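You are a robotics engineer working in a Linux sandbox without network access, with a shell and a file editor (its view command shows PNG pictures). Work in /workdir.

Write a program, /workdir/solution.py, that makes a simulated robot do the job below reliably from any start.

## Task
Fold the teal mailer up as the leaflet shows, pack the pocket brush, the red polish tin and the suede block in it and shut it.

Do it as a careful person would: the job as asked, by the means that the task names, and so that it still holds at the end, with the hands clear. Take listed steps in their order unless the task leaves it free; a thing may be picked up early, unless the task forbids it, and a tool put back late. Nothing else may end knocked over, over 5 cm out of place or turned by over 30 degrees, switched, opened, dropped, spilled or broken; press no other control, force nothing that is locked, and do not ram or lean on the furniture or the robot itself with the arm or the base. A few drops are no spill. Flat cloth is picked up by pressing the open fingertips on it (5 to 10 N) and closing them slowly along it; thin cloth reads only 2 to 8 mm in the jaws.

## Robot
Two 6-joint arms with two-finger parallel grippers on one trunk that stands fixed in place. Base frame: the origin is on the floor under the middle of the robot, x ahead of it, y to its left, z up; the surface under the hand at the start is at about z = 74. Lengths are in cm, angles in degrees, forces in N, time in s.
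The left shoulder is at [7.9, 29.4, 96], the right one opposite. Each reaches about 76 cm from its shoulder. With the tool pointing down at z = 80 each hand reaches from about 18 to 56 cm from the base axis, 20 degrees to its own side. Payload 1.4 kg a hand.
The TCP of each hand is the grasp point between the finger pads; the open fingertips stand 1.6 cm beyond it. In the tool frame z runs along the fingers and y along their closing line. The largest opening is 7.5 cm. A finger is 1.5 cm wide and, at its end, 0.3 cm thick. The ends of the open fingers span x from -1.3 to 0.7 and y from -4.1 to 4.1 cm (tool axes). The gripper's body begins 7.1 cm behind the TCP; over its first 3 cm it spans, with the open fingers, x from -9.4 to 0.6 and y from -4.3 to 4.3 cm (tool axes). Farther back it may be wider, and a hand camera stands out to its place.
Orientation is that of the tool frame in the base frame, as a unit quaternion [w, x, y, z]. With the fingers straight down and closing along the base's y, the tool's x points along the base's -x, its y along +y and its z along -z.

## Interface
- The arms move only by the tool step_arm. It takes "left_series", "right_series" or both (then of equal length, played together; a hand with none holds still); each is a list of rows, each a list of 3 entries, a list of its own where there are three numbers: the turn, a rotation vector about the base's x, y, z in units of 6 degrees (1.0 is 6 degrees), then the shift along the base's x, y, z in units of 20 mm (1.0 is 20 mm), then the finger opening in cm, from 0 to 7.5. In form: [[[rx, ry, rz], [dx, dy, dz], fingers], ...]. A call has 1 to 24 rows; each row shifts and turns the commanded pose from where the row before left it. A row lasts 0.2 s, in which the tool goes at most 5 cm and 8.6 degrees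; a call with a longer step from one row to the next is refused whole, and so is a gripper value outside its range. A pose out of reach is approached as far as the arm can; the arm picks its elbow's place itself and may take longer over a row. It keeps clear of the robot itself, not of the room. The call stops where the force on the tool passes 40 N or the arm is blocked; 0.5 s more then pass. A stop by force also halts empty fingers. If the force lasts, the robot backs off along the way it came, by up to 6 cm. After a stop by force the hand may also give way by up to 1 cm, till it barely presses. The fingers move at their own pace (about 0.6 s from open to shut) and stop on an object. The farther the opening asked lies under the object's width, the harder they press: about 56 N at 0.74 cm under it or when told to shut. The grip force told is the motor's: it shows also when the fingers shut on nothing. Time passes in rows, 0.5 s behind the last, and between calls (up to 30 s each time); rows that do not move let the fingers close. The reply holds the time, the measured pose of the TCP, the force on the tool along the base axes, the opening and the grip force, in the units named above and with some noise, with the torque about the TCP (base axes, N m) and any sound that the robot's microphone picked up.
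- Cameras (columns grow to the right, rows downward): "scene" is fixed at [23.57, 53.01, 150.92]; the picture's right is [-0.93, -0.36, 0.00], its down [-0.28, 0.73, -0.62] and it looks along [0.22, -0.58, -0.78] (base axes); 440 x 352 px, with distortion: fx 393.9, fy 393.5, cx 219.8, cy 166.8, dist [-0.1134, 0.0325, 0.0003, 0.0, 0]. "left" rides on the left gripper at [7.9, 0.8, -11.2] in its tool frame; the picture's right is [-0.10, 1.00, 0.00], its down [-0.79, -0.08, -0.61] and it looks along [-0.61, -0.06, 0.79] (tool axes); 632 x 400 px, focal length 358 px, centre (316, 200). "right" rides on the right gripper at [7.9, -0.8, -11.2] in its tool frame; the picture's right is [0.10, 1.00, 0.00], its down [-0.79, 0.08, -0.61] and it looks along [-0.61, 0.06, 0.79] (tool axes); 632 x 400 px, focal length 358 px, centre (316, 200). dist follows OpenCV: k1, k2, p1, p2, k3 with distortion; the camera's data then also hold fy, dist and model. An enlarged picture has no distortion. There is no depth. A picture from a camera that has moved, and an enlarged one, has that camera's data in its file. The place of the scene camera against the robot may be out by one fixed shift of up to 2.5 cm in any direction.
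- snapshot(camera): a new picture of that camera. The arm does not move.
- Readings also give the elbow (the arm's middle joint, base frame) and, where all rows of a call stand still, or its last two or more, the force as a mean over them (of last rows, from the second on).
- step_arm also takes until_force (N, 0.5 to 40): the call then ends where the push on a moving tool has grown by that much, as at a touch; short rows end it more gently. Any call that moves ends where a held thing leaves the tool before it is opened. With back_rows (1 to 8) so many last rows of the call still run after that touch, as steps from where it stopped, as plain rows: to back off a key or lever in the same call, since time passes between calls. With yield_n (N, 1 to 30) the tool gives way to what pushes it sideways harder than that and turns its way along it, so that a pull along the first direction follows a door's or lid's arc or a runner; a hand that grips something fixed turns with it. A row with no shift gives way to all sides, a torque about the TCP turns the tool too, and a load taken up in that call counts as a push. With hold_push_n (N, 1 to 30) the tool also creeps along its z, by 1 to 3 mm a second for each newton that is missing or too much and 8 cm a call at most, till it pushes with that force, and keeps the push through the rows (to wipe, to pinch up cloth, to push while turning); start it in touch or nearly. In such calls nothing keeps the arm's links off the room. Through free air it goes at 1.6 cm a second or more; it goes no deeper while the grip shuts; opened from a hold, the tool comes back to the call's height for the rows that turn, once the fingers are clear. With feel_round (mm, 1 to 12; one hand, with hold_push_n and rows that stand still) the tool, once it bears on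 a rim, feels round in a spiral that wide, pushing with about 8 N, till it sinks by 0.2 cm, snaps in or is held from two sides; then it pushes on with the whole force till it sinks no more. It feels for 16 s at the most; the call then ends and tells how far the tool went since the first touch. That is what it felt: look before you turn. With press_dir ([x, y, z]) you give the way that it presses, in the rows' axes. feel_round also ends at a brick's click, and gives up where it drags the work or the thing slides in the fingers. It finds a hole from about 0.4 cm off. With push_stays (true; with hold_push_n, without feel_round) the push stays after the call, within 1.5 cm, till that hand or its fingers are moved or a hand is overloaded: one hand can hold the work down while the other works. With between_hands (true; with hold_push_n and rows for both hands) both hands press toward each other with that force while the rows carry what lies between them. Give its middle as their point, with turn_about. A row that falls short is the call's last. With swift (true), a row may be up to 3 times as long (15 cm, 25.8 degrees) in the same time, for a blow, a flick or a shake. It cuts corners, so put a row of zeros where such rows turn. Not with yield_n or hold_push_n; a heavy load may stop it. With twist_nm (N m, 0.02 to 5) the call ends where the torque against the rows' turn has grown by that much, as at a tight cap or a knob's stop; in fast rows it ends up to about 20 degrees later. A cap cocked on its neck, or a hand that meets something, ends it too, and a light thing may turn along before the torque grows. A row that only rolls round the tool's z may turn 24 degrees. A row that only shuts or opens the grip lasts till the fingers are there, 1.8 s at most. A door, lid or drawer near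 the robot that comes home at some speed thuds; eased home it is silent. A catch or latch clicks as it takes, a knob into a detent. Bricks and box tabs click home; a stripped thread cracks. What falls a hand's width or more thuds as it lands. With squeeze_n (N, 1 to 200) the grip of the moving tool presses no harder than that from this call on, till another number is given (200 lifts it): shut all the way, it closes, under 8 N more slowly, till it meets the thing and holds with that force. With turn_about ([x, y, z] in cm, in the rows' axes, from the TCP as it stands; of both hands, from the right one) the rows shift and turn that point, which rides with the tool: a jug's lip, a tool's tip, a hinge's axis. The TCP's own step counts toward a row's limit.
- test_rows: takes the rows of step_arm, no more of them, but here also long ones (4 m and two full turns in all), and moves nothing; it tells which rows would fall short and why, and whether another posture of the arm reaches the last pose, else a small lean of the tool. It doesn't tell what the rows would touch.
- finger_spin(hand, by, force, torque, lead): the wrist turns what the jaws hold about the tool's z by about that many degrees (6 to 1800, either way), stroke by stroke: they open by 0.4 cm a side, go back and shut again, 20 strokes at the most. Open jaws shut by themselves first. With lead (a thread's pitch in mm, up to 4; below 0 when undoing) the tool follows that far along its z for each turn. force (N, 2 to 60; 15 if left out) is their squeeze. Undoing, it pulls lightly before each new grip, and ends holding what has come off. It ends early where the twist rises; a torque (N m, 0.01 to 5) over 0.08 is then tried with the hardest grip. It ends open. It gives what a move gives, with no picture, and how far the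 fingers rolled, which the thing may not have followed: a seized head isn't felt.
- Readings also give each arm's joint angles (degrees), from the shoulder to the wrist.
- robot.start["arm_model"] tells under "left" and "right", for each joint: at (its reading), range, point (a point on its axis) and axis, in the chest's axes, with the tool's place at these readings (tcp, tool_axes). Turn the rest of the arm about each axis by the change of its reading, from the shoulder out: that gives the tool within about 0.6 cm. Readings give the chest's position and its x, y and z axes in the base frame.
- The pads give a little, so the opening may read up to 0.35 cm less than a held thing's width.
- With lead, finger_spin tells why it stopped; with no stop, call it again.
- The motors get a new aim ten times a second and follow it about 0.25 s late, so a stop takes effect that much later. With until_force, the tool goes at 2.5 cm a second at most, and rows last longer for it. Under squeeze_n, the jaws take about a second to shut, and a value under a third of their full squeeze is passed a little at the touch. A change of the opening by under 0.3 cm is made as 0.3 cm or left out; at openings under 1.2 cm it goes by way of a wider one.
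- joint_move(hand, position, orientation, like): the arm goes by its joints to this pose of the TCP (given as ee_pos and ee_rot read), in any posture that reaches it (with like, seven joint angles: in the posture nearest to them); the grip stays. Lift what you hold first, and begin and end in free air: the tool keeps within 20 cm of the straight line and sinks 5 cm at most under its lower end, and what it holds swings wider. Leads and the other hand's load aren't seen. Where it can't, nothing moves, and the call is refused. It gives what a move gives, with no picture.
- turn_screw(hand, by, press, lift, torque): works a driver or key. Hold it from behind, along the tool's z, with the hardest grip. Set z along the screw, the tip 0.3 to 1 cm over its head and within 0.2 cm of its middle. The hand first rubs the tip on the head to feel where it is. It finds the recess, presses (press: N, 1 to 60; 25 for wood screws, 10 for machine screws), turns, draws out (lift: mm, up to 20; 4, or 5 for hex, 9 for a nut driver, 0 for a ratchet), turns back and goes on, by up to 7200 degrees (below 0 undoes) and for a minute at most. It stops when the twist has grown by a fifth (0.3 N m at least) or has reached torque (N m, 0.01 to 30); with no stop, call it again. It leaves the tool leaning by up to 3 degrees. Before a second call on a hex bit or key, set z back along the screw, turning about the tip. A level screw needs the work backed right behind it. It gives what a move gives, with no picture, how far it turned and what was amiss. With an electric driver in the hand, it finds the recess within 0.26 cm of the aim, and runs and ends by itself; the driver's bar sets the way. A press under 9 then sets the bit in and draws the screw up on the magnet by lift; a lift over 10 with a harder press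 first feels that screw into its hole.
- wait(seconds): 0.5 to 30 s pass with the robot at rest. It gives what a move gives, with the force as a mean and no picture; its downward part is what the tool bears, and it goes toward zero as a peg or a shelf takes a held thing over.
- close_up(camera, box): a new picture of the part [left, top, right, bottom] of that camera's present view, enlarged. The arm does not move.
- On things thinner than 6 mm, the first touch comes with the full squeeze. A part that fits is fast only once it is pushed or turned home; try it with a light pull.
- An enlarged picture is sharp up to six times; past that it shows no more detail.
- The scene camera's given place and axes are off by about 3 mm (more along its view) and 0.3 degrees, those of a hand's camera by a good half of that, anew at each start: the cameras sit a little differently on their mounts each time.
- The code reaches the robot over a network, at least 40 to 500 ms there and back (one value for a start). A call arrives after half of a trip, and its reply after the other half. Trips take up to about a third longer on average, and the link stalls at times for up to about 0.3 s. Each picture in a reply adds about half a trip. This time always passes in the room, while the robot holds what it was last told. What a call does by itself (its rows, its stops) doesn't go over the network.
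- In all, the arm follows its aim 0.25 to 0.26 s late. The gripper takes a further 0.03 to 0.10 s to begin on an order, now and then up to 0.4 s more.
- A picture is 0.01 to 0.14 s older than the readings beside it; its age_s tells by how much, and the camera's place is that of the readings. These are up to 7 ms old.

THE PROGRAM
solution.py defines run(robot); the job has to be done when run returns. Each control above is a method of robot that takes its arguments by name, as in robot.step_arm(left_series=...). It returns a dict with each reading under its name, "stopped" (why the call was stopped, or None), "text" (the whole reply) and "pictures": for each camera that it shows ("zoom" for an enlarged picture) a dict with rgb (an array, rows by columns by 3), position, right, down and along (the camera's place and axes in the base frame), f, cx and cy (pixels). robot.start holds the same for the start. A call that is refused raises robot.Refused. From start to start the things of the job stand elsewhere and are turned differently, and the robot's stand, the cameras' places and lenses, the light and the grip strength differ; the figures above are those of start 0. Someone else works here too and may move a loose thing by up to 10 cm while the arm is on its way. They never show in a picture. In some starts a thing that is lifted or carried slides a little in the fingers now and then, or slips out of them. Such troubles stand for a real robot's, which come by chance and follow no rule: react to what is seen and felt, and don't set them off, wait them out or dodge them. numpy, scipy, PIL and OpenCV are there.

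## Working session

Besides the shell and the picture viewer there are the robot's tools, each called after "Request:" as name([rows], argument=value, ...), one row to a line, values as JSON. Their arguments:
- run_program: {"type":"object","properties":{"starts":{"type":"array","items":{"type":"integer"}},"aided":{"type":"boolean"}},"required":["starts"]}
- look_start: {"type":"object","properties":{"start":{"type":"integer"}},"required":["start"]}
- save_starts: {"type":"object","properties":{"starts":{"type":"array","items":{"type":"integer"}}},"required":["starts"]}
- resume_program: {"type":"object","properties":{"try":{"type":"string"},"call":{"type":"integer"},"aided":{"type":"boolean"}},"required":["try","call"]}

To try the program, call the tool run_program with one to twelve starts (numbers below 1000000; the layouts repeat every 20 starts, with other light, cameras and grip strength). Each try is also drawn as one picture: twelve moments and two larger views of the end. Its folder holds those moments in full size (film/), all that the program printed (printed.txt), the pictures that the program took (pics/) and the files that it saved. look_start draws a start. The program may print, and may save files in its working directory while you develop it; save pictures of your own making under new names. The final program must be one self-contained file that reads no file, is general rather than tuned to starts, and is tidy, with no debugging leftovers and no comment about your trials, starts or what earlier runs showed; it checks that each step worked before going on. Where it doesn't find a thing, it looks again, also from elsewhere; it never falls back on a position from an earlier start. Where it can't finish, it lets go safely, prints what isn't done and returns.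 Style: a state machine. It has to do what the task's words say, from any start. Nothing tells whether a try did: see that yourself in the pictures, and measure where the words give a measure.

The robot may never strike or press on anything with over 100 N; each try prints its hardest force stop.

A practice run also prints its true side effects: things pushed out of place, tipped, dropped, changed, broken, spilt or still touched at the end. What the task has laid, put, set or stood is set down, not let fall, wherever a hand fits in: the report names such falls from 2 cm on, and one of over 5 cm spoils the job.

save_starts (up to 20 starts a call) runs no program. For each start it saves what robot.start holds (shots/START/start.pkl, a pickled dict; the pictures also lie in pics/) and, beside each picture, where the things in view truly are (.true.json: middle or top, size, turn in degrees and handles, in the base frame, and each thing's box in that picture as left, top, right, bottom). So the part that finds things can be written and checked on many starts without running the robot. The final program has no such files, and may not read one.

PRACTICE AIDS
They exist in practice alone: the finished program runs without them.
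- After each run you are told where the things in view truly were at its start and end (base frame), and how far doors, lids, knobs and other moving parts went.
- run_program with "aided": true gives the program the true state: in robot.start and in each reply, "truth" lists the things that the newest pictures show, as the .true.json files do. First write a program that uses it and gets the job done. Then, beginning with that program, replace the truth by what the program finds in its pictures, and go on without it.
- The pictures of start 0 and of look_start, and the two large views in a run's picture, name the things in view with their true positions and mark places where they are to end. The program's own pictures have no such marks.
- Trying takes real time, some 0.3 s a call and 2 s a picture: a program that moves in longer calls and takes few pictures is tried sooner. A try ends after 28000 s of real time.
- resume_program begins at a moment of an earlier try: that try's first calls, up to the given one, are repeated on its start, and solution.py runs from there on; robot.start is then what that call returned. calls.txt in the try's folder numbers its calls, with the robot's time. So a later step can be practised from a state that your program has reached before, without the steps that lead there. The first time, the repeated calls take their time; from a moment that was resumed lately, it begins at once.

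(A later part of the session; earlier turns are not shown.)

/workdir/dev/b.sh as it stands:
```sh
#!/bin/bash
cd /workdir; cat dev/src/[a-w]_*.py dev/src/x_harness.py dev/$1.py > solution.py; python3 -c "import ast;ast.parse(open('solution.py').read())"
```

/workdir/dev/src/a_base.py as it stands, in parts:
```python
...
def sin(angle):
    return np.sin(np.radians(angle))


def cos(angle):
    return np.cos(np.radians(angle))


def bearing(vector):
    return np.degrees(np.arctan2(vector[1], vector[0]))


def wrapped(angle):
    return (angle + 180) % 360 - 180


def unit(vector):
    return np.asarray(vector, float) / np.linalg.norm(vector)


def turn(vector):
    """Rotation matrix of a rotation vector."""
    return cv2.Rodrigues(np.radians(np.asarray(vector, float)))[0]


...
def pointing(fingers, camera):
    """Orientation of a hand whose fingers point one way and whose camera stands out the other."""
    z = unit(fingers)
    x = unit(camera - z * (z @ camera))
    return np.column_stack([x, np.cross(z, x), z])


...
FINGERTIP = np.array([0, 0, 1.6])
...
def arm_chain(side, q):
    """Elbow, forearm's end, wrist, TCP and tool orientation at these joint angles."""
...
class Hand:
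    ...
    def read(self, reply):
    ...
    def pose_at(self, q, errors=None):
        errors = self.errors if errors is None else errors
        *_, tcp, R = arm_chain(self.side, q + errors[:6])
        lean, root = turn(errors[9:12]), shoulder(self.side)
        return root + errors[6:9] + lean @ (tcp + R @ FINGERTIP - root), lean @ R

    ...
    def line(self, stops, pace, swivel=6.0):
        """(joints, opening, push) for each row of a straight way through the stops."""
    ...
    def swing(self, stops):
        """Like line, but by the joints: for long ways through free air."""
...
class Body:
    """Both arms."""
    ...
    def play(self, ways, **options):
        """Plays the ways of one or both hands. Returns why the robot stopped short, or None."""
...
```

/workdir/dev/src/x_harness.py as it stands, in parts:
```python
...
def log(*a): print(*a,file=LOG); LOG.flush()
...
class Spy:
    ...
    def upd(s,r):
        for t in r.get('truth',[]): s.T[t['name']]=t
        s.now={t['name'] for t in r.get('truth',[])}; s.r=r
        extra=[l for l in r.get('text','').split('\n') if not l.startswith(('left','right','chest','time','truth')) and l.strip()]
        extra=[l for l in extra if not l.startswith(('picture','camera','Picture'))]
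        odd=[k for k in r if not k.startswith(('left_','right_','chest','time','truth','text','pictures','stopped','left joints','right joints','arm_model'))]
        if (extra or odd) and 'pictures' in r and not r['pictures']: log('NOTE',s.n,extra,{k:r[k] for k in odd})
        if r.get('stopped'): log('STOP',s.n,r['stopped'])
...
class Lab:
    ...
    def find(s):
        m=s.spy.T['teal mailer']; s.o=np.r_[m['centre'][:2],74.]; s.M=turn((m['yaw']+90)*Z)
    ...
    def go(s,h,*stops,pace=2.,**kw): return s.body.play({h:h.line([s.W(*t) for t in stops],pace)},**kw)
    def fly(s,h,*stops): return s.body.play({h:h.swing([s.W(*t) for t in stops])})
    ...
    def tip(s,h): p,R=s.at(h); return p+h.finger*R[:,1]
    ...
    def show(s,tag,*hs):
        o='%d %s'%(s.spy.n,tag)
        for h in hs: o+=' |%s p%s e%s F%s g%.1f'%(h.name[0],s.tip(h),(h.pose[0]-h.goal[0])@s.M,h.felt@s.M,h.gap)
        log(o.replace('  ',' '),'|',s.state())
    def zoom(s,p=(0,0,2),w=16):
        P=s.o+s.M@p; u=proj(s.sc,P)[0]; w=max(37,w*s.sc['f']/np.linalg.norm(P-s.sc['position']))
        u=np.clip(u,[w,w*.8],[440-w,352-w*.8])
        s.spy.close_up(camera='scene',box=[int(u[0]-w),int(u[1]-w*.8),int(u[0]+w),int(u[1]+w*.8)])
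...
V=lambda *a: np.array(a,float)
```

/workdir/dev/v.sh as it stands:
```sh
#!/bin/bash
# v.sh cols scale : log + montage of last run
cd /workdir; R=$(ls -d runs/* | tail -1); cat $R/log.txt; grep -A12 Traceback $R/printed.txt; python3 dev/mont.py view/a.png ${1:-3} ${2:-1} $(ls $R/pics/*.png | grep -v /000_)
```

View /workdir/start0/pics/000_scene.png

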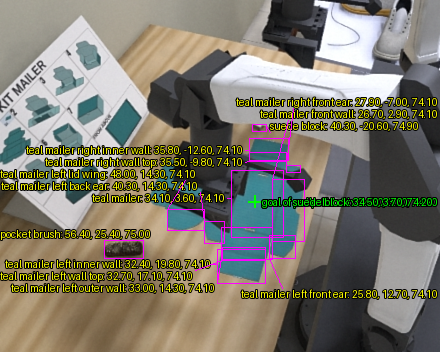

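```bash
cd /workdir && ls view runs && cat dev/cal1.py dev/cal4.py dev/tips.py dev/mont.py dev/top.py && ls start0/pics && cat shots/0/pics/000_scene.true.json 2>/dev/null | head -c 3000; ls shots/0 shots/0/pics
```

```text
runs:
002_start8
003_start3
004_start14
005_start8
006_start14
007_start9
008_start9
009_start9
010_start9
011_start9
012_start0
012_start14
012_start9
013_start9
014_start9
015_start9
016_start9
017_start9
018_start9
019_start9
020_start9
021_start9
022_start9
023_start9

view:
a.png
blank.png
scenes.png
import sys,pickle
exec(open('dev/k.py').read()); exec(open('dev/model.py').read())
from scipy.ndimage import map_coordinates
np.set_printoptions(precision=2,suppress=True,linewidth=150)
def fitcam(c,o,yaw,dbg=None):
    """true camera pose from flat blank at (o,yaw)"""
    rgb=cv2.GaussianBlur(c['rgb'].astype(np.float32),(0,0),.7); r,g,b=rgb.transpose(2,0,1)
    teal=(g-r)/(g+r+12); lin=g-r; wood=(r-b)/(r+b+12)
    M=rz(yaw); P=(EDGE_PLACE+[0,0,CARD])@M.T+[*o,TABLE]; O=EDGE_OUT@M.T
    # outline only
    polys=[np.array(v[3],np.float32) for v in PANELS.values()]
    keep=np.array([all(cv2.pointPolygonTest(pl,tuple((p+.3*n)[:2].astype(float)),False)<0 for pl in polys) for p,n in zip(EDGE_PLACE,EDGE_OUT)])
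    P,O=P[keep],O[keep]; Tn=np.cross([0,0,1],O)
    C0=np.c_[c['right'],c['down'],c['along']]; p0=c['position']; piv=p0+C0@[0,-1.5,15]
    def cam(x): R=turn(x[3:]); return piv+R@(p0-piv)+x[:3],R@C0
    def pr(x,P):
        p,C=cam(x); d=(P-p)@C; return d[:,:2]/np.maximum(d[:,2:],1e-3)*c['f']+[c['cx']-.5,c['cy']-.5]
    x=np.zeros(6); H,W=teal.shape
    for L,sc in ((40,12),(30,6),(20,3),(10,1.5),(5,.7),(4,.5),(3,.4)):
        u=pr(x,P); t=pr(x,P+.05*Tn)-u; n=np.c_[t[:,1],-t[:,0]]; n/=np.linalg.norm(n,axis=1,keepdims=True)+1e-9
        n*=np.sign(((pr(x,P+.05*O)-u)*n).sum(1))[:,None]
        S=np.arange(-L-4,L+4.1,.5); X=u[:,None]+S[None,:,None]*n[:,None]
        sm=lambda im: map_coordinates(im,[X[...,1],X[...,0]],order=1,cval=np.nan)
        T,Li,Wd=sm(teal),sm(lin),sm(wood)
        gr=Li[:,7:-9]-Li[:,9:-7]; ok=(T[:,2:-14]>.13)&(Wd[:,16:]>.12)&(T[:,14:-2]<.08)
        sc_=np.where(ok,gr,-1)/(1+(S[8:-8]/L)**2); k=np.nan_to_num(sc_,nan=-1).argmax(1); i=np.arange(len(k)); good=(sc_[i,k]>1)&(k>0)&(k<gr.shape[1]-1)
        k=np.clip(k,1,gr.shape[1]-2); a,b_,d=gr[i,k-1],gr[i,k],gr[i,k+1]
        off=S[8:-8][k]+.5*np.clip(.5*(a-d)/(a-2*b_+d-1e-9),-1,1); good&=np.isfinite(off)
        Pg,ng,tg=P[good],n[good],(u+off[:,None]*n)[good]
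        if good.sum()<20: return None
        for it in range(6):
            f=lambda x:((pr(x,Pg)-tg)*ng).sum(1)
            e=f(x); J=np.array([(f(x+1e-3*v)-e)/1e-3 for v in np.eye(6)]).T
            w=1/(1+(e/sc)**2)/sc**2/4; Pm=np.diag(1/np.array([1,1,1,4,4,4.])**2)
            Hs=J.T@(J*w[:,None])+Pm
            x=x-np.linalg.solve(Hs,J.T@(w*e)+Pm@x)
    if dbg is not None:
        im=c['rgb'].copy()
        for q in pr(x,P): cv2.circle(im,tuple(np.int32(np.clip(q,-999,999)+.5)),1,(255,0,0),-1)
        for q in tg: cv2.circle(im,tuple(np.int32(q+.5)),1,(255,255,0),-1)
        dbg.append(im)
    return x,cam(x),Hs,(np.abs(e)<1).sum(),np.median(np.abs(e))
if __name__=='__main__':
  out={}
  for s in (0,9,14):
    T,D=pickle.load(open(f'runs/012_start{s}/cal.pkl','rb'))
    m=T['teal mailer']; d=np.array(T['teal mailer left inner wall']['handles'][0])-T['teal mailer right inner wall']['handles'][0]; yaw=np.degrees(np.arctan2(-d[0],d[1]))
    dbg=[]; out[s]=[]
    for h,c,r,p in D:
        if p is None: continue
        f=fitcam(p,m['centre'][:2],yaw,dbg)
        if f is None: print('none'); continue
        q=ik(h,r[h+'_ee_pos'],quat(r[h+'_ee_rot']))
        if s==0 and len(out[s])%3==0: print(s,h[0],q.round(0),f[0],f[3],round(f[4],2),np.sqrt(np.diag(np.linalg.inv(f[2]))))
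        out[s].append((h,q,ik(h,*c),{k:v for k,v in p.items() if k!='rgb'},f))
    if s==0: cv2.imwrite('view/a.png',cv2.resize(np.vstack([np.hstack(dbg[i:i+3]) for i in (0,30)]),None,fx=.8,fy=.8)[...,::-1])
  pickle.dump(out,open('dev/calfit.pkl','wb'))
import sys,pickle
src=open('dev/cal2.py').read().split("if __name__")[0]; exec(src)
src=open('dev/cal3.py').read().rsplit("if __name__",1)[0].split('\n',2)[2]; exec(src)
TIPS={(0,'left'):[225.12,162.5,412.64,146.75],(9,'left'):[221.31,160.5,415.34,144.5],(14,'left'):[223.77,160.5,413.66,145.25],(0,'right'):[218.02,135.5,416.96,152.5],(9,'right'):[221.25,141.,417.07,157.75],(14,'right'):[221.71,142.75,416.34,160.25]}
S={(s,h):data(s,h) for s in D for h in SIDE}
names=S[0,'left'][0]; w=1/np.array([.1,.1,.1,.2,.2,.2])
for (s,h),t in TIPS.items():
    _,q,_,c,_=[e for e in D[s] if e[0]==h][0]; p,R=fk(h,q); C=R.T@np.c_[c['right'],c['down'],c['along']]; cp=R.T@(c['position']-p)
    def f(x):
        d=(np.array([[.55,-3.93,1.6],[.55,3.93,1.6]])-cp-x)@C
        return (d[:,:2]/d[:,2:]*c['f']+[316,200]).ravel()-t
    r=least_squares(f,np.zeros(3)); TIPS[s,h]=r.x; print(s,h,r.x,r.fun)
own=['off%d'%j for j in range(6)]+'btx bty btz brx bry brz mtx mty mtz mrx mry mrz'.split()
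sig=np.array([1,1,1,3,3,3,1,.3,.3,.5,.5,.5,.03,.03,.03,.15,.15,.15])
def fit(shared,own=own,sig=sig,show=False):
    so=[names.index(n) for n in own]; ss=[names.index(n) for n in shared]; n=len(so); N=n*6+len(ss); A=[];b=[]
    for i,(k,(_,X,Y)) in enumerate(S.items()):
        M=np.zeros((len(X)*6,N)); Xw=(X*w[:,None]).reshape(len(M),-1); M[:,i*n:i*n+n]=Xw[:,so]; M[:,6*n:]=Xw[:,ss]; A.append(M); b.append((Y*w).ravel())
    for i,k in enumerate(S):
        M=np.zeros((n,N)); M[:,i*n:i*n+n]=np.diag(1/sig); m=np.zeros(n); m[12:15]=TIPS[k]; A.append(M); b.append(m/sig)
    M=np.zeros((len(ss),N)); M[:,6*n:]=np.eye(len(ss))*.1; A.append(M); b.append(np.zeros(len(ss)))
    x=np.linalg.lstsq(np.vstack(A),np.concatenate(b),rcond=None)[0]; e=np.vstack(A)@x-np.concatenate(b)
    if show:
        for i,k in enumerate(S): print(k,x[i*n:i*n+n],((A[i]@x-b[i]).reshape(-1,6)/w).std(0))
        print(shared,x[6*n:])
    return e@e
sh=[]; print(fit(sh,show=True))
for it in range(4):
    sc=sorted((fit(sh+[n]),n) for n in names if n not in sh); print([(n,round(v)) for v,n in sc[:4]]); sh.append(sc[0][1])
print(fit(['flex1','flex2','flex3','flex4'],show=True))
o=list(own); sg=sig
for it in range(4):
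    sc=sorted((fit(['flex3','flex4'],o+[n],np.r_[sg,.5]),n) for n in names if n not in o); print([(n,round(v)) for v,n in sc[:4]]); o.append(sc[0][1]); sg=np.r_[sg,.5]
print(fit(['flex3','flex4'],o,sg,True))
import sys,pickle
exec(open('dev/cal2.py').read().split("if __name__")[0])
np.set_printoptions(precision=2,suppress=True,linewidth=170)
def tip(green,u,v):
    x0,y0=int(u)-22,int(v)-22
    p=cv2.resize(green[y0:y0+48,x0:x0+44],None,fx=4,fy=4,interpolation=cv2.INTER_CUBIC)
    lo,hi=np.percentile(p[-40:],15),np.median(p[:40])
    if hi<1.5*lo+10: return [np.nan]*2
    n,lab=cv2.connectedComponents((p<(lo+hi)/2).astype(np.uint8)); k=np.bincount(lab[-1],minlength=2)[1:].argmax()+1
    ys,xs=np.nonzero(lab==k); top=np.sort(ys)[12]
    if top<4: return [np.nan]*2
    return x0+(xs[ys<top+24].mean()+.5)/4,y0+top/4
G={'left':[(226,162),(413,147)],'right':[(219,147),(406,162)]}
for h in SIDE:
  A=[]
  for s in range(20):
    c=pickle.load(open(f'shots/{s}/start.pkl','rb'))['pictures'][h]
    A.append(np.ravel([tip(c['rgb'][...,1].astype(np.float32),*g) for g in G[h]]))
  A=np.array(A); print(h,np.nanmedian(A,0),np.nanstd(A,0),np.isnan(A).sum(0))
  for s in (0,9,14):
    T,E=pickle.load(open(f'runs/012_start{s}/cal.pkl','rb'))
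    m=np.percentile(np.array([p['rgb'][...,1] for hh,c,r,p in E if p and hh==h][:6]),80,axis=0).astype(np.float32)
    print(s,np.ravel([tip(m,*g) for g in G[h]]),A[s])
  sd=SIDE[h]; al=np.array([-.610,-.060*sd,.790]); r=np.array([-.098*sd,.995,0]); d=np.cross(al,r)
  for y in (-3.85,3.85):
    v=np.array([.6,y,1.6])-[7.9,.78*sd,-11.24]; print(316+358.4*(v@r)/(v@al),200+358.4*(v@d)/(v@al))
import sys,glob
from PIL import Image, ImageDraw
# usage: mont.py out cols scale files...
out,cols,sc=sys.argv[1],int(sys.argv[2]),float(sys.argv[3]); fs=sys.argv[4:]
ims=[Image.open(f).convert('RGB') for f in fs]
ims=[i.resize((int(i.width*sc),int(i.height*sc)),Image.LANCZOS) for i in ims]
w=max(i.width for i in ims);h=max(i.height for i in ims)
W=Image.new('RGB',(w*min(cols,len(ims)),h*((len(ims)+cols-1)//cols)))
D=ImageDraw.Draw(W)
for k,(i,f) in enumerate(zip(ims,fs)):
    W.paste(i,((k%cols)*w,(k//cols)*h)); D.text(((k%cols)*w+3,(k//cols)*h+3),f.split('/')[-1][:-4],fill=(255,255,0))
W.save(out)
import pickle,sys,numpy as np,cv2
sys.path.insert(0,'dev')
from e2 import proj
k=3;ims=[]
for s in range(20):
    c=pickle.load(open(f'shots/{s}/start.pkl','rb'))['pictures']['scene']
    Y,X=np.meshgrid(np.arange(60,-60,-1/k),np.arange(90,10,-1/k))
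    P=np.c_[X.ravel(),Y.ravel(),np.full(X.size,74.)]
    u=proj(c,P).astype(np.float32).reshape(X.shape+(2,))-.5
    im=cv2.remap(c['rgb'],u[...,0],u[...,1],cv2.INTER_LINEAR)
    for x in range(20,90,10):
        for y in range(-50,60,10): cv2.circle(im,(int((60-y)*k),int((90-x)*k)),1 if (x,y)!=(40,0) else 3,(255,0,0),-1)
    cv2.putText(im,str(s),(3,15),0,.5,(255,255,0),2); ims.append(im)
cv2.imwrite('view/a.png',np.vstack([np.hstack(ims[i:i+5]) for i in range(0,20,5)])[...,::-1])
000_left.json
000_left.png
000_right.json
000_right.png
000_scene.json
000_scene.png
{"time_s": 0.0, "things": [{"name": "teal mailer", "centre": [34.1, 3.6, 74.1], "size": [16.1, 9.7, 0.2], "yaw": -84.0, "tilt": 0, "foot_top_z": [74.0, 74.2], "box": [231, 170, 283, 237]}, {"name": "pocket brush", "centre": [56.4, 25.4, 75.0], "size": [2.8, 8.0, 2.0], "yaw": -64.0, "tilt": 0, "foot_top_z": [74.0, 76.0], "box": [104, 240, 143, 258]}, {"name": "teal mailer inside", "top": [34.5, 3.7, 74.2], "size": [12.2, 7.1], "yaw": -84.0}, {"name": "red polish tin", "centre": [49.7, -10.9, 74.9], "size": [5.4, 5.4, 1.8], "yaw": -119.0, "tilt": 0, "foot_top_z": [74.0, 75.8]}, {"name": "suede block", "centre": [40.3, -20.6, 74.9], "size": [2.4, 6.2, 1.8], "yaw": -17.0, "tilt": 0, "foot_top_z": [74.0, 75.8], "box": [252, 124, 266, 131]}, {"name": "teal mailer left inner wall", "centre": [32.4, 19.8, 74.1], "handles": [[32.2, 21.6, 74.1]], "moves": "turns", "axis": [0.99, 0.1, 0.0], "pivot": [32.7, 17.3, 74.1], "now": -0.0, "shut_open": [90.0, 0.0], "box": [217, 249, 265, 283]}, {"name": "teal mailer left wall top", "centre": [32.7, 17.1, 74.1], "moves": "turns", "axis": [0.99, 0.1, 0.0], "pivot": [32.7, 16.8, 74.1], "now": -0.0, "shut_open": [90.0, 0.0], "box": [222, 247, 265, 260]}, {"name": "teal mailer left outer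 wall", "centre": [33.0, 14.3, 74.1], "moves": "turns", "axis": [0.99, 0.1, 0.0], "pivot": [33.3, 11.7, 74.1], "now": -0.0, "shut_open": [90.0, 0.0], "box": [221, 227, 272, 259]}, {"name": "teal mailer left back ear", "centre": [40.3, 14.3, 74.1], "handles": [[39.8, 15.8, 74.1]], "moves": "turns", "axis": [0.99, 0.1, 0.0], "pivot": [40.8, 12.2, 74.1], "now": 0.0, "shut_open": [90.0, 0.0], "box": [204, 221, 224, 243]}, {"name": "teal mailer left front ear", "centre": [25.8, 12.7, 74.1], "handles": [[26.0, 14.3, 74.1]], "moves": "turns", "axis": [0.99, 0.1, 0.0], "pivot": [25.8, 10.7, 74.1], "now": -0.0, "shut_open": [90.0, 0.0], "box": [269, 235, 295, 258]}, {"name": "teal mailer left lid wing", "centre": [48.0, 14.3, 74.1], "handles": [[48.8, 16.1, 74.1]], "moves": "turns", "axis": [0.99, 0.1, 0.0], "pivot": [48.0, 12.4, 74.1], "now": 0.0, "shut_open": [90.0, 0.0], "box": [167, 209, 204, 230]}, {"name": "teal mailer back wall", "centre": [41.5, 4.4, 74.1], "moves": "turns", "axis": [0.1, -0.99, 0.0], "pivot": [38.9, 4.1, 74.1], "now": -0.0, "shut_open": [90.0, 0.0]}, {"name": "teal mailer front wall", "centre": [26.7, 2.9, 74.1], "moves": "turns", "axis": [-0.1, 0.99, 0.0], "pivot": [29.3, 3.1, 74.1], "now": 0.0, "shut_open": [90.0, 0.0], "box": [272, 179, 304, 241]}, {"name": "teal mailer right inner wall", "centre": [35.8, -12.6, 74.1], "handles": [[36.0, -14.3, 74.1]], "moves": "turns", "axis": [-0.99, -0.1, 0.0], "pivot": [35.6, -10.0, 74.1], "now": -0.0, "shut_open": [90.0, 0.0], "box": [249, 138, 288, 160]}, {"name": "teal mailer right wall top", "centre": [35.5, -9.8, 74.1], "moves": "turns", "axis": [-0.99, -0.1, 0.0], "pivot": [35.5, -9.6, 74.1], "now": -0.0, "shut_open": [90.0, 0.0], "box": [249, 152, 286, 161]}, {"name": "tealshots/0:
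pics
start.pkl

shots/0/pics:
000_left.json
000_left.png
000_left.true.json
000_right.json
000_right.png
000_right.true.json
000_scene.json
000_scene.png
000_scene.true.json
```

View /workdir/view/blank.png

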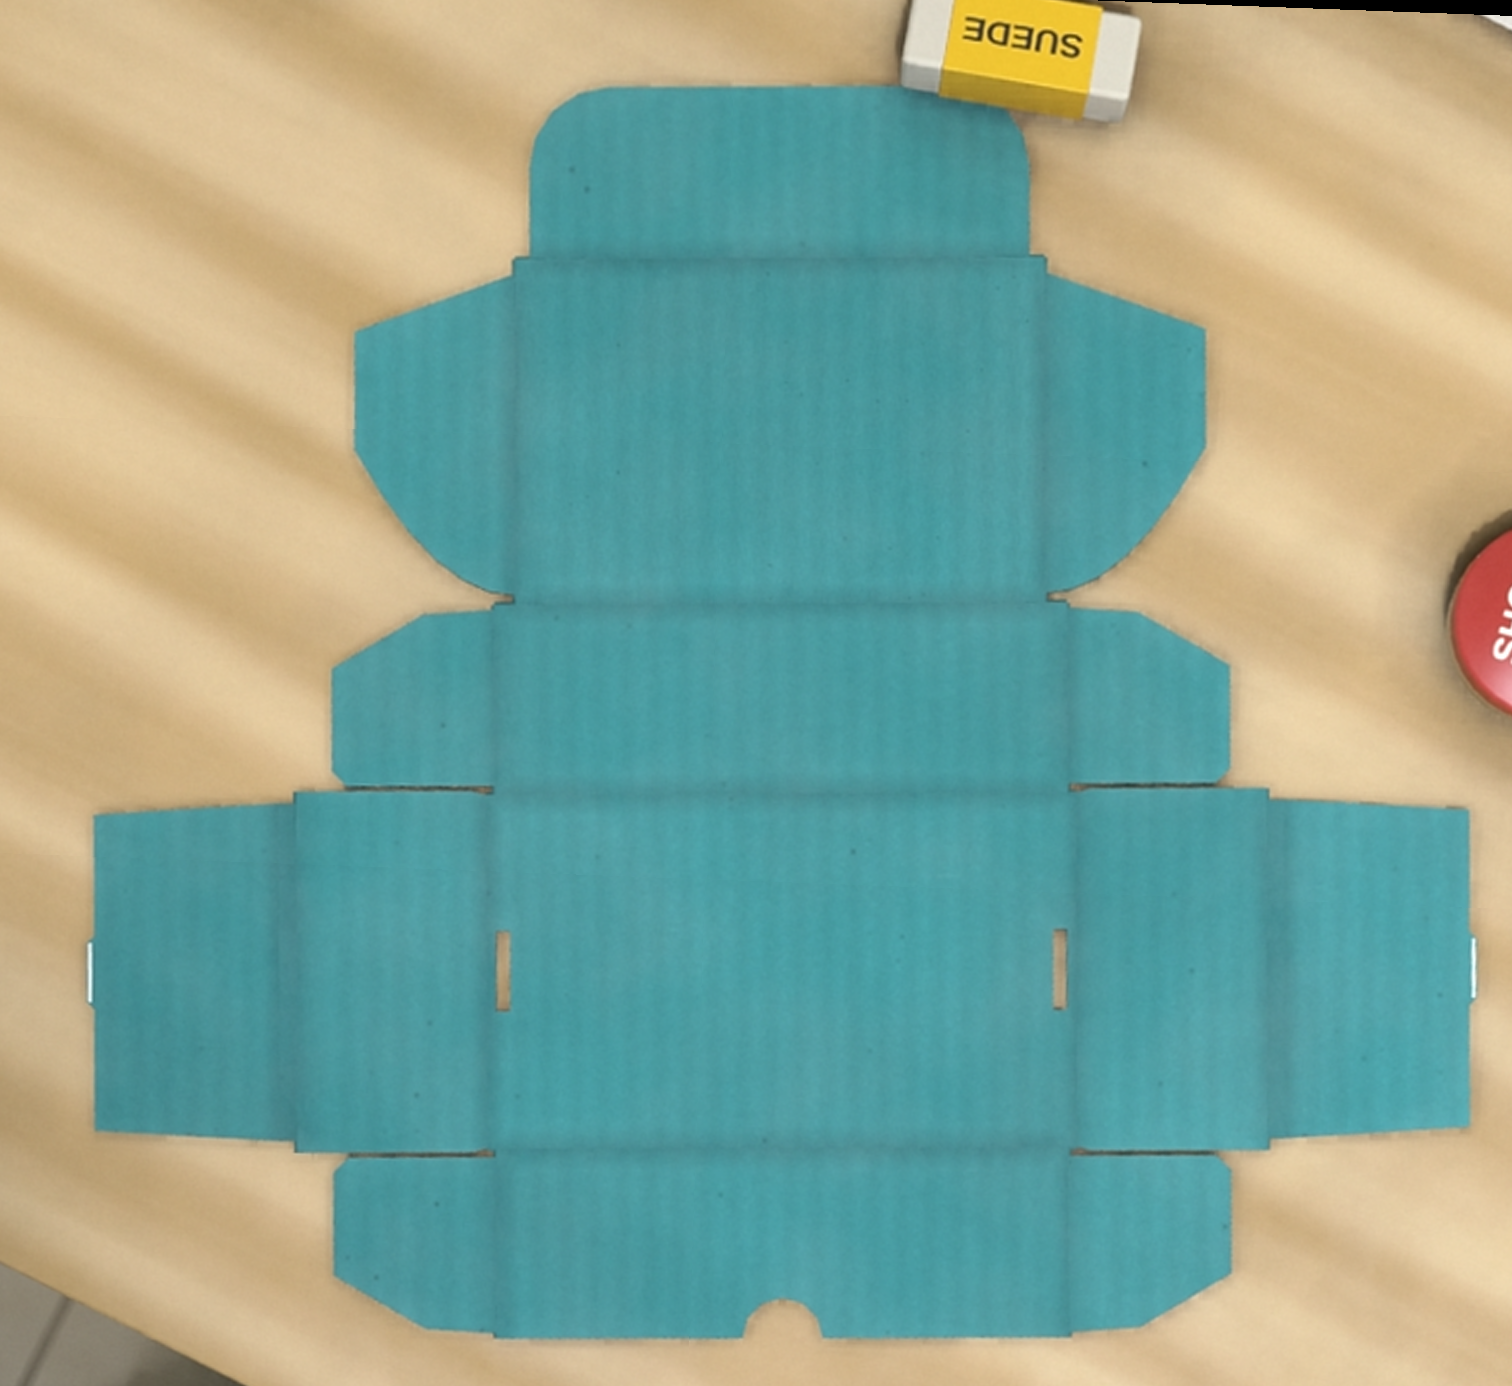

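```bash
cd /workdir && ls runs/002_start8/pics runs/003_start3/pics runs/004_start14/pics runs/005_start8/pics runs/023_start9 pics; cat runs/023_start9/log.txt | grep -v NOTE | cut -c1-220
```

```text
pics:

runs/002_start8/pics:
000_left.json
000_left.png
000_right.json
000_right.png
000_scene.json
000_scene.png
001_zoom.json
001_zoom.png
002_zoom.json
002_zoom.png
003_zoom.json
003_zoom.png
004_zoom.json
004_zoom.png

runs/003_start3/pics:
000_left.json
000_left.png
000_right.json
000_right.png
000_scene.json
000_scene.png
001_zoom.json
001_zoom.png
002_zoom.json
002_zoom.png
003_zoom.json
003_zoom.png
004_zoom.json
004_zoom.png
005_zoom.json
005_zoom.png
006_zoom.json
006_zoom.png
008_left.json
008_left.png

runs/004_start14/pics:
000_left.json
000_left.png
000_right.json
000_right.png
000_scene.json
000_scene.png
045_left.json
045_left.png
046_scene.json
046_scene.png
047_right.json
047_right.png

runs/005_start8/pics:
000_left.json
000_left.png
000_right.json
000_right.png
000_scene.json
000_scene.png
004_zoom.json
004_zoom.png
005_zoom.json
005_zoom.png
007_zoom.json
007_zoom.png
008_zoom.json
008_zoom.png
011_zoom.json
011_zoom.png
012_zoom.json
012_zoom.png
016_zoom.json
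016_zoom.png
017_zoom.json
017_zoom.png
019_zoom.json
019_zoom.png
020_zoom.json
020_zoom.png
024_zoom.json
024_zoom.png
025_zoom.json
025_zoom.png
026_zoom.json
026_zoom.png
027_zoom.json
027_zoom.png
028_zoom.json
028_zoom.png
029_zoom.json
029_zoom.png
030_zoom.json
030_zoom.png

runs/023_start9:
calls.txt
film
film.png
log.txt
pics
printed.txt
solution.py
4 hold |l p[-6.4 6.3 0.1] e[-0.4 0.3 -0.4] F[ -0.2 -1.1 -19.8] g0.0 | M [0.  0.  0.1] y-22 t0 
3 2 [ -6.9 -13.   -0.1] push [ -6.9 -12.3   0. ] [-0.3  4.8 -6.5] lift [ -6.3 -11.    1. ] [-0.1  0.7  0.1] M [0.  0.  0.1] y-22 t0 
3 3.5 [ -6.9 -13.   -0.1] push [ -6.9 -12.2   0. ] [-0.3  6.4 -6. ] lift [ -6.4 -10.7   0.9] [0.2 0.8 3.4] M [0.  0.  0.1] y-22 t0 RFE=1
3 5 [ -7.1 -13.3  -0.1] push [ -6.7 -12.2   0.1] [-0.6  7.6 -6.7] lift [-6.1 -9.6  1.2] [0.3 1.  2.8] M [0.  0.  0.1] y-22 t0 
3 7 [ -6.9 -13.1  -0.1] push [ -6.7 -12.1   0. ] [-0.5  9.6 -4.7] lift [ -6.7 -12.1   0.6] [0.1 6.8 2. ] M [0.  0.  0.1] y-22 t0 RFE=6
8 2 [ -6.9 -13.1  -0.1] push [ -7.  -12.8  -0.1] [-0.7  5.9 -7.5] lift [ -6.8 -12.3   0.5] [0.  2.1 1.1] M [0.  0.  0.1] y-22 t0 RFE=6
8 3.5 [ -7.  -13.   -0.1] push [ -6.9 -12.2  -0.1] [-0.4  6.5 -5.7] lift [ -6.9 -12.2   0.6] [0.3 3.4 1.8] M [0.  0.  0.1] y-22 t0 RFE=7
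8 5 [ -7.1 -13.   -0.1] push [ -7.  -12.2  -0.1] [-0.3  8.  -6.3] lift [ -6.9 -12.2   0.7] [0.3 5.  0.6] M [-0.   0.1  0.1] y-22 t0 RFE=8
8 7 [ -7.2 -13.   -0.1] push [ -7.1 -12.2  -0. ] [-0.   9.5 -4.3] lift [ -7.  -12.2   0.8] [0.4 7.  0.5] M [0.  0.  0.1] y-22 t0 RFE=10
14 2 [ -7.1 -13.2  -0.2] push [ -6.9 -12.3  -0.1] [-0.4  5.6 -7.1] lift [ -6.4 -11.7   1. ] [-0.2  1.9 -1.3] M [0.  0.  0.1] y-22 t0 RFE=1
14 3.5 [ -7.3 -13.3  -0.1] push [ -7.  -12.3  -0. ] [-0.1  6.1 -4.7] lift [ -6.3 -11.    1.3] [-0.   1.9 -0.6] M [0.  0.  0.1] y-22 t0 RFE=1
14 5 [ -7.3 -13.3  -0.1] push [ -7.  -12.2  -0. ] [-0.1  8.1 -6.1] lift [ -5.9 -10.    1.6] [0.  1.3 1.4] M [0.  0.  0.1] y-22 t0 
14 7 [ -7.3 -13.1  -0.1] push [ -7.  -12.2  -0. ] [ 0.1  8.8 -2.2] lift [-5.6 -8.9  1.9] [ 0.2 -0.3  5.3] M [0.1 0.  0.1] y-22 t0 
22 2 [ -7.4 -13.3  -0.1] push [ -7.  -12.3   0.1] [ 0.2  5.5 -5.3] lift [ -6.3 -11.4   1.1] [-0.3  1.  -0.7] M [0.  0.  0.1] y-22 t0 
22 3.5 [ -7.2 -13.2  -0.1] push [ -7.  -12.3  -0. ] [-0.   7.  -5.4] lift [ -6.1 -10.8   1.4] [0.1 0.7 1.2] M [0.  0.  0.1] y-22 t0 
22 5 [ -7.5 -13.4  -0.1] push [-5.4 -9.2  1.1] [-0.2  1.3 -0.2] lift [-5.7 -9.6  1.9] [ 0.  -0.   0.9] M [0.  0.  0.1] y-22 t0 
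22 7 [ -7.  -13.   -0.1] push [-5.2 -8.3  1.7] [ 0.1  1.7 -0.4] lift [-5.3 -8.6  2.6] [-0.  -0.6  1.8] M [0.  0.  0.1] y-22 t0 
30 2 [ -7.2 -13.4  -0.1] push [ -7.4 -13.1  -0.1] [ -0.7  12.3 -14.6] lift [ -6.7 -11.9   0.3] [ 0.1 -2.3  5.5] M [0.  0.  0.1] y-22 t0 
STOP 89 stopped in row 8 (right hand): the force on the tool passed its limit at 40 N (the readings are from after the stop); the commanded pose is now the measured one
30 3.5 [ -7.4 -13.3  -0.1] push [ -5.8 -10.4   0.8] [-0.1  1.9 -1.2] lift [ -5.9 -10.6   1.6] [-0.  -0.8  1.9] M [0.1 0.  0.1] y-22 t0 
30 5 [ -7.2 -13.3  -0.1] push [-5.4 -9.6  1.1] [0.1 1.1 0.3] lift [-5.6 -9.8  2.1] [-0.  -0.8  1.6] M [0.  0.  0.1] y-22 t0 
30 7 [ -7.3 -13.1  -0.1] push [-5.2 -9.3  1.4] [-0.6  3.2 -2.9] lift [-5.4 -9.1  2.5] [-0.1 -0.7  1.2] M [ 0.  -0.1  0.1] y-22 t0 
```

```bash
cd /workdir && python3 - <<'E'
import re
s=open('dev/src/x_harness.py').read()
s=s.replace("if (extra or odd) and 'pictures' in r and not r['pictures']: log('NOTE',s.n,extra,{k:r[k] for k in odd})","odd=[k for k in odd if 'so far' not in k]\n        if odd and 'pictures' in r and not r['pictures']: log('NOTE',s.n,{k:r[k] for k in odd})")
open('dev/src/x_harness.py','w').write(s)
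E
cat > dev/x7.py <<'E'
def drag(A,h,goal,head,press=10):
    T=pointing(V(0,0,-1),V(-1,0,0))
    A.fly(h,([0,0,8],T,6)); A.go(h,([0,0,.4],)); A.go(h,([0,0,0],None,None,[0,0,-press]),pace=.3); A.show('press',h)
    p,R=h.goal; d=np.r_[goal,0]-A.o*[1,1,0]; tw=wrapped(head-bearing(A.M[:,0]))
    F=-press*Z+.4*press*unit(d)
    A.body.play({h:h.line([(None,None,None,F),(p+d,turn(tw*Z)@R,None,F),(None,None,None,-press*Z)],.8,4)}); A.find(); A.show('dragged',h)
    log(A.o,bearing(A.M[:,0]))
    p,R=h.goal; A.body.play({h:h.line([(None,None,None,0*Z),(p+8*Z,None,None,None)],2)}); A.find(); log(A.o,bearing(A.M[:,0]))
def scoop(A,h,hinge,out,length,cam,push=6,tilt=8,top=35,g=2):
    T=pointing(-out*sin(tilt)-Z*cos(tilt),cam)
    sg=np.sign(T[:,1]@(-out)); off=T[:,1]*sg*(g/2+.25); h.finger=-sg*(g/2+.25)
    rad=lambda t: out*cos(t)+Z*sin(t)
    e=hinge+out*length
    A.fly(h,(e+.6*out+6*Z+off,T,g))
    A.go(h,(e+.6*out+.3*Z+off,),pace=1.5)
    A.go(h,(e+.6*out-.1*Z+off,T,g,-3*Z),pace=.2); z=A.tip(h)[2]; o=hinge+z*Z+off
    A.go(h,(o+out*(length+.1),T,g,-2*out-3*Z),(None,None,None,-(push+2.5)*out-3*Z),pace=.2); A.show('push',h)
    A.go(h,(None,None,None,-push*out-Z),(o+rad(8)*(length+.1),None,None,-push*out),pace=.12); A.show(8,h)
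    for t in (20,top):
        A.go(h,(o+rad(t)*(length+.1),None,None,-push*rad(t/2)),pace=.2); A.show(t,h)
    A.go(h,(None,None,None,V(0,0,0)),(o+rad(top-10)*(length+1.2),),pace=.8); A.show('free',h)
def overfold(A,h,hinge,out,length,cam,tilt=30,g=2,t0=13,top=175):
    T=pointing(-out*sin(tilt)-Z*cos(tilt),cam)
    sg=np.sign(T[:,1]@(-out)); off=T[:,1]*sg*(g/2+.25); h.finger=-sg*(g/2+.25)
    rad=lambda t: out*cos(t)+Z*sin(t)
    o=hinge+off; d=T[:,2]*1.
    A.go(h,(o+out*(length+1.2)+1.0*Z,T,g),(o+out*(length+.6)+.35*Z,),pace=.8)
    A.go(h,(o+rad(t0)*(length+.1)+d,None,None,-2*out),pace=.3); A.show('in',h)
    for t in (30,45,60):
        A.go(h,(o+rad(t)*(length)+d,None,None,-2*rad(t/2)),pace=.4); A.show(t,h)
    r=length-1.2
    for t in (75,90,110,130,150,165,top):
        A.go(h,(o+rad(t-8)*r+.3*rad(t-98),None,None,V(0,0,0)),(o+rad(t)*r+.3*rad(t-90),),pace=.5); A.show(t,h)
    A.go(h,(None,None,None,-6*Z)); A.show('press',h); A.zoom()
    for t in (150,130,110,90,70):
        A.go(h,(o+rad(t)*r+.3*rad(t-90),None,None,0*Z),pace=.7); A.show(('back',t),h)
    A.zoom()
def run(robot):
    A=Lab(robot,9); L,R=A.L,A.R
    for n in ('pocket brush','red polish tin','suede block'): log(n,A.spy.T.get(n,{}).get('centre'))
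    drag(A,R,[38,0],0)
    A.fly(R,([-8,-20,12],pointing(V(0,0,-1),V(0,-1,0)),2))
    LH=pointing(V(.2,-.6,-1),V(0,1,0))
    A.fly(L,([7,0,10],LH,0)); A.go(L,([7,0,.5],)); A.go(L,([7,0,.3],None,None,[0,0,-20]),pace=1); A.show('hold',L)
    scoop(A,R,V(-4.85,-2.2,0),V(-1,0,0),5.16,V(0,-1,0))
    overfold(A,R,V(-4.85,-4,0),V(-1,0,0),5.16,V(0,-1,0),tilt=15)
E
dev/b.sh x7
```

```text
(no output)
```

Request:
run_program(starts=[9], aided=true)

```text
start 9: the program crashed; ended at 12 s after 7 calls; force stops 0; side effects: care box is still touched; picture: runs/024_start9/film.png
truly, at the start (base frame, cm): teal mailer middle [41.1, -4.5, 74.1], turned -112.0 degrees; pocket brush middle [53.4, 19.4, 75.0], turned -10.0 degrees; teal mailer inside top [41.5, -4.6, 74.2], turned -112.0 degrees; red polish tin middle [65.1, -39.6, 74.9], turned 12.0 degrees; suede block middle [43.8, -28.6, 74.9], turned 52.0 degrees; teal mailer front wall middle [34.3, -1.7, 74.1], turned to 0.0 degrees (shut 90.0, open 0.0); teal mailer right inner wall middle [34.9, -19.5, 74.1], turned to -0.0 degrees (shut 90.0, open 0.0); teal mailer left front ear middle [38.2, 7.5, 74.1], turned to -0.0 degrees (shut 90.0, open 0.0); teal mailer right wall top middle [36.0, -17.0, 74.1], turned to -0.0 degrees (shut 90.0, open 0.0); teal mailer right outer wall middle [37.0, -14.4, 74.1], turned to -0.0 degrees (shut 90.0, open 0.0); teal mailer right front ear middle [30.6, -10.9, 74.1], turned to -0.0 degrees (shut 90.0, open 0.0); teal mailer right back ear middle [44.1, -16.4, 74.1], turned to 0.0 degrees (shut 90.0, open 0.0); teal mailer left outer wall middle [45.2, 5.4, 74.1], turned to -0.0 degrees (shut 90.0, open 0.0); teal mailer left wall top middle [46.3, 8.0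, 74.1], turned to -0.0 degrees (shut 90.0, open 0.0); teal mailer right lid wing middle [51.4, -18.6, 74.1], turned to 0.0 degrees (shut 90.0, open 0.0); teal mailer left inner wall middle [47.3, 10.6, 74.1], turned to -0.0 degrees (shut 90.0, open 0.0)
truly, at the end (base frame, cm): teal mailer middle [40.0, -2.2, 74.1], turned -108.0 degrees; pocket brush middle [53.4, 19.4, 75.0], turned -10.0 degrees; teal mailer inside top [40.4, -2.3, 74.2], turned -108.0 degrees; red polish tin middle [65.1, -39.6, 74.9], turned 12.0 degrees; suede block middle [43.8, -28.6, 74.9], turned 52.0 degrees; teal mailer front wall middle [33.0, 0.1, 74.1], turned to 0.1 degrees (shut 90.0, open 0.0); teal mailer back wall middle [47.1, -4.5, 74.1], turned to 0.0 degrees (shut 90.0, open 0.0); teal mailer left outer wall middle [43.4, 8.0, 74.1], turned to 0.1 degrees (shut 90.0, open 0.0); teal mailer right outer wall middle [36.7, -12.4, 74.1], turned to 0.0 degrees (shut 90.0, open 0.0); teal mailer left front ear middle [36.2, 9.5, 74.1], turned to 0.0 degrees (shut 90.0, open 0.0); teal mailer right front ear middle [30.0, -9.3, 74.1], turned to 0.0 degrees (shut 90.0, open 0.0); teal mailer left back ear middle [50.0, 4.9, 74.1], turned to 0.0 degrees (shut 90.0, open 0.0); teal mailer right back ear middle [43.8, -13.9, 74.1], turned to 0.0 degrees (shut 90.0, open 0.0); teal mailer left wall top middle [44.3, 10.6, 74.1], turned to -0.0 degrees (shut 90.0, open 0.0); teal mailer right wall top middle [35.8, -15.1, 74.1], turned to 0.0 degrees (shut 90.0, open 0.0); teal mailer lid middle [54.1, -6.8, 74.1], turned to -0.0 degrees (shut 90.0, open 0.0)
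truly, parts that move: teal mailer front wall turns from 90 (shut) to 0 (open) degrees: 0 at the start, 0 to 0.1 on the way, 0.1 at the end; teal mailer right inner wall turns from 90 (shut) to 0 (open) degrees: -0 at the start, -0 to -0 on the way, -0 at the end; teal mailer left front ear turns from 90 (shut) to 0 (open) degrees: -0 at the start, -0 to -0 on the way, 0 at the end; teal mailer right wall top turns from 90 (shut) to 0 (open) degrees: -0 at the start, -0 to -0 on the way, 0 at the end; teal mailer right outer wall turns from 90 (shut) to 0 (open) degrees: -0 at the start, -0 to -0 on the way, 0 at the end; teal mailer right front ear turns from 90 (shut) to 0 (open) degrees: -0 at the start, -0 to -0 on the way, 0 at the end; teal mailer right back ear turns from 90 (shut) to 0 (open) degrees: 0 at the start, 0 to 0 on the way, 0 at the end; teal mailer left outer wall turns from 90 (shut) to 0 (open) degrees: -0 at the start, -0 to 0.1 on the way, 0.1 at the end
Traceback (most recent call last):
  File "solution.py", line 346, in run
    A.fly(L,([7,0,10],LH,0)); A.go(L,([7,0,.5],)); A.go(L,([7,0,.3],None,None,[0,0,-20]),pace=1); A.show('hold',L)
                              ~~~~^^^^^^^^^^^^^^^
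  File "solution.py", line 285, in go
    def go(s,h,*stops,pace=2.,**kw): return s.body.play({h:h.line([s.W(*t) for t in stops],pace)},**kw)
                                                           ~~~~~~^^^^^^^^^^^^^^^^^^^^^^^^^^^^^^^
  File "solution.py", line 196, in line
    raise Setback(f'the {self.name} hand does not reach {np.round(end)}')
<run_path>.Setback: the left hand does not reach [47. -5. 74.]
```

```bash
cd /workdir && dev/v.sh 2 1
```

```text
pocket brush [53.4, 19.4, 75.0]
red polish tin [65.1, -39.6, 74.9]
suede block [43.8, -28.6, 74.9]
3 press |r p[-0.5 -0.1 -0. ] e[-0.5 -0.1 -0. ] F[ -0.2  0.6 -12.5] g6.0 | M [0.  0.  0.1] y-22 t0 
NOTE 4 {'right hand out of reach, approached as far as the arm can': 'row 7 (row 7: the arm would meet the other arm; short by 0.8 cm and 3.0 degrees)'}
4 dragged |r p[-1.1 0.7 0.1] e[0. 0. 0.] F[0. 0. 0.] g6.0 | M [0.  0.  0.1] y-18 t0 
[40.2 -2.7 74. ] -18.0
NOTE 5 {'right hand out of reach, approached as far as the arm can': 'row 2 (row 2: the arm would meet the other arm; short by 2.4 cm and 1.0 degrees)'}
[40.1 -2.5 74. ] -18.0
NOTE 6 {'right hand out of reach, approached as far as the arm can': 'row 1 (row 1: the arm would meet the other arm; short by 2.6 cm and 6.0 degrees)'}
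NOTE 7 {'left hand out of reach, approached as far as the arm can': 'row 1 (row 1: the arm would meet the other arm; short by 1.5 cm and 6.0 degrees)'}
Traceback (most recent call last):
  File "solution.py", line 346, in run
    A.fly(L,([7,0,10],LH,0)); A.go(L,([7,0,.5],)); A.go(L,([7,0,.3],None,None,[0,0,-20]),pace=1); A.show('hold',L)
                              ~~~~^^^^^^^^^^^^^^^
  File "solution.py", line 285, in go
    def go(s,h,*stops,pace=2.,**kw): return s.body.play({h:h.line([s.W(*t) for t in stops],pace)},**kw)
                                                           ~~~~~~^^^^^^^^^^^^^^^^^^^^^^^^^^^^^^^
  File "solution.py", line 196, in line
    raise Setback(f'the {self.name} hand does not reach {np.round(end)}')Traceback (most recent call last):
  File "/workdir/dev/mont.py", line 7, in <module>
    w=max(i.width for i in ims);h=max(i.height for i in ims)
ValueError: max() iterable argument is empty
```

```bash
cd /workdir && cat >> dev/src/x_harness.py <<'E'
def _balls():
    B=[]
    for y in (-2.3,2.3):
        for x in (-7.4,-4.4,-1.4): B.append((x,y,-8.3,2.3))
    B+=[(-4.4,0,-12,3.1),(-4.4,0,-15.5,3.3),(-4.4,0,-18,3.5),(8.5,0,-12.5,3.2),(3.5,0,-12.5,2.2)]
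    return np.array(B)
HB=_balls()
def balls(h,q,gap):
    p,R=h.pose_at(q); el,fo,wr,tcp,_=arm_chain(h.side,q+h.errors[:6])
    F=[(x,s*(gap/2+r*.6),z,r) for s in (-1,1) for x,z,r in ((0,1.1,.5),(-.6,-.6,.9),(-2.3,-1.2,.7),(-.7,-3,1.2),(-3.6,-3,1.),(-1,-5.2,1.4),(-4,-5.2,1.4),(-7,-5.8,1.2))]
    B=np.vstack([HB,F]); B=np.c_[p+(B[:,:3]-FINGERTIP)@R.T,B[:,3]]
    A=[[*(fo+(wr-fo)*t),3.6] for t in (0,.5,1)]+[[*(el+(fo-el)*t),3.8] for t in (0,.2,.4,.6,.8)]
    return np.vstack([B,A])
def apart(A,B): return (np.linalg.norm(A[:,None,:3]-B[None,:,:3],axis=2)-A[:,3:]-B[:,3]).min()
def platform(A):
    d=np.maximum(np.c_[A[:,0]-17,A[:,2]-88],0); return (np.linalg.norm(d,axis=1)-A[:,3]).min()
_play=Body.play
def play(self,ways,**kw):
    n=max(map(len,ways.values())); worst=(99,99,99)
    for i in range(0,n,2):
        S=[balls(h,*(ways[h][min(i,len(ways[h])-1)][:2] if h in ways else (h.aim,h.opening))) for h in self.hands.values()]
        worst=np.minimum(worst,(apart(*S),min(map(platform,S)),min((s[:11,2]-s[:11,3]).min()-74 for s in S)))
    if worst[0]<2 or worst[1]<1 or worst[2]<.5: log('CLEAR hands,platform,table',worst)
    return _play(self,ways,**kw)
Body.play=play
def park(A,*hs):
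    A.body.play({h:h.swing([(V(30,36*h.side,88),pointing(-Z,-X),None,None)]) for h in hs})
E
sed -i 's/    drag(A,R,\[38,0\],0)/    park(A,L); drag(A,R,[38,0],0)/' dev/x7.py; dev/b.sh x7
cat > dev/v.sh <<'E'
#!/bin/bash
# v.sh cols scale : log + montage of last run
cd /workdir; R=$(ls -d runs/* | tail -1); cut -c1-${W:-230} $R/log.txt; P=$(ls $R/pics/*.png | grep -v /000_); [ -n "$P" ] && python3 dev/mont.py view/a.png ${1:-3} ${2:-1} $P; true
E
```

```text
(no output)
```

Request:
run_program(starts=[9], aided=true)

```text
start 9: the program ran to its end; ended at 62 s after 38 calls; force stops 0; side effects: care box back is still touched; picture: runs/025_start9/film.png
truly, at the start (base frame, cm): teal mailer middle [41.1, -4.5, 74.1], turned -112.0 degrees; pocket brush middle [53.4, 19.4, 75.0], turned -10.0 degrees; teal mailer inside top [41.5, -4.6, 74.2], turned -112.0 degrees; red polish tin middle [65.1, -39.6, 74.9], turned 12.0 degrees; suede block middle [43.8, -28.6, 74.9], turned 52.0 degrees; teal mailer front wall middle [34.3, -1.7, 74.1], turned to 0.0 degrees (shut 90.0, open 0.0); teal mailer right inner wall middle [34.9, -19.5, 74.1], turned to -0.0 degrees (shut 90.0, open 0.0); teal mailer left front ear middle [38.2, 7.5, 74.1], turned to -0.0 degrees (shut 90.0, open 0.0); teal mailer right wall top middle [36.0, -17.0, 74.1], turned to -0.0 degrees (shut 90.0, open 0.0); teal mailer right outer wall middle [37.0, -14.4, 74.1], turned to -0.0 degrees (shut 90.0, open 0.0); teal mailer right front ear middle [30.6, -10.9, 74.1], turned to -0.0 degrees (shut 90.0, open 0.0); teal mailer right back ear middle [44.1, -16.4, 74.1], turned to 0.0 degrees (shut 90.0, open 0.0); teal mailer left outer wall middle [45.2, 5.4, 74.1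], turned to -0.0 degrees (shut 90.0, open 0.0); teal mailer left wall top middle [46.3, 8.0, 74.1], turned to -0.0 degrees (shut 90.0, open 0.0); teal mailer right lid wing middle [51.4, -18.6, 74.1], turned to 0.0 degrees (shut 90.0, open 0.0); teal mailer left inner wall middle [47.3, 10.6, 74.1], turned to -0.0 degrees (shut 90.0, open 0.0)
truly, at the end (base frame, cm): teal mailer middle [39.4, -1.3, 74.1], turned -106.0 degrees; pocket brush middle [53.4, 19.4, 75.0], turned -10.0 degrees; teal mailer inside top [39.8, -1.5, 74.2], turned -106.0 degrees; red polish tin middle [65.1, -39.6, 74.9], turned 12.0 degrees; suede block middle [43.8, -28.6, 74.9], turned 52.0 degrees; teal mailer back wall middle [46.5, -3.4, 74.1], turned to 0.2 degrees (shut 90.0, open 0.0); teal mailer front wall middle [32.3, 0.7, 74.2], turned to 0.7 degrees (shut 90.0, open 0.0); teal mailer right front ear middle [29.6, -8.9, 74.2], turned to 0.0 degrees (shut 90.0, open 0.0); teal mailer lid middle [53.6, -5.4, 74.1], turned to 0.0 degrees (shut 90.0, open 0.0); teal mailer left back ear middle [49.1, 6.2, 74.1], turned to 0.0 degrees (shut 90.0, open 0.0); teal mailer right outer wall middle [36.4, -11.6, 74.1], turned to 0.1 degrees (shut 90.0, open 0.0); teal mailer right back ear middle [43.6, -12.9, 74.1], turned to 0.0 degrees (shut 90.0, open 0.0); teal mailer left lid wing middle [56.2, 3.3, 74.1], turned to 0.0 degrees (shut 90.0, open 0.0); teal mailer left outer wall middle [42.3, 8.9, 74.1], turned to 0.1 degrees (shut 90.0, open 0.0); teal mailer right wall top middle [35.6, -14.3, 74.1], turned to -0.0 degrees (shut 90.0, open 0.0); teal mailer right lid wing middle [51.2, -14.3, 74.1], turned to 0.0 degrees (shut 90.0, open 0.0)
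truly, parts that move: teal mailer front wall turns from 90 (shut) to 0 (open) degrees: 0 at the start, 0 to 0.8 on the way, 0.7 at the end; teal mailer right inner wall turns from 90 (shut) to 0 (open) degrees: -0 at the start, -0 to -0 on the way, 0 at the end; teal mailer left front ear turns from 90 (shut) to 0 (open) degrees: -0 at the start, -0 to -0 on the way, 0 at the end; teal mailer right wall top turns from 90 (shut) to 0 (open) degrees: -0 at the start, -0 to -0 on the way, -0 at the end; teal mailer right outer wall turns from 90 (shut) to 0 (open) degrees: -0 at the start, -0 to 0.1 on the way, 0.1 at the end; teal mailer right front ear turns from 90 (shut) to 0 (open) degrees: -0 at the start, -0 to -0 on the way, 0 at the end; teal mailer right back ear turns from 90 (shut) to 0 (open) degrees: 0 at the start, 0 to 0 on the way, 0 at the end; teal mailer left outer wall turns from 90 (shut) to 0 (open) degrees: -0 at the start, -0 to 0.1 on the way, 0.1 at the end
```

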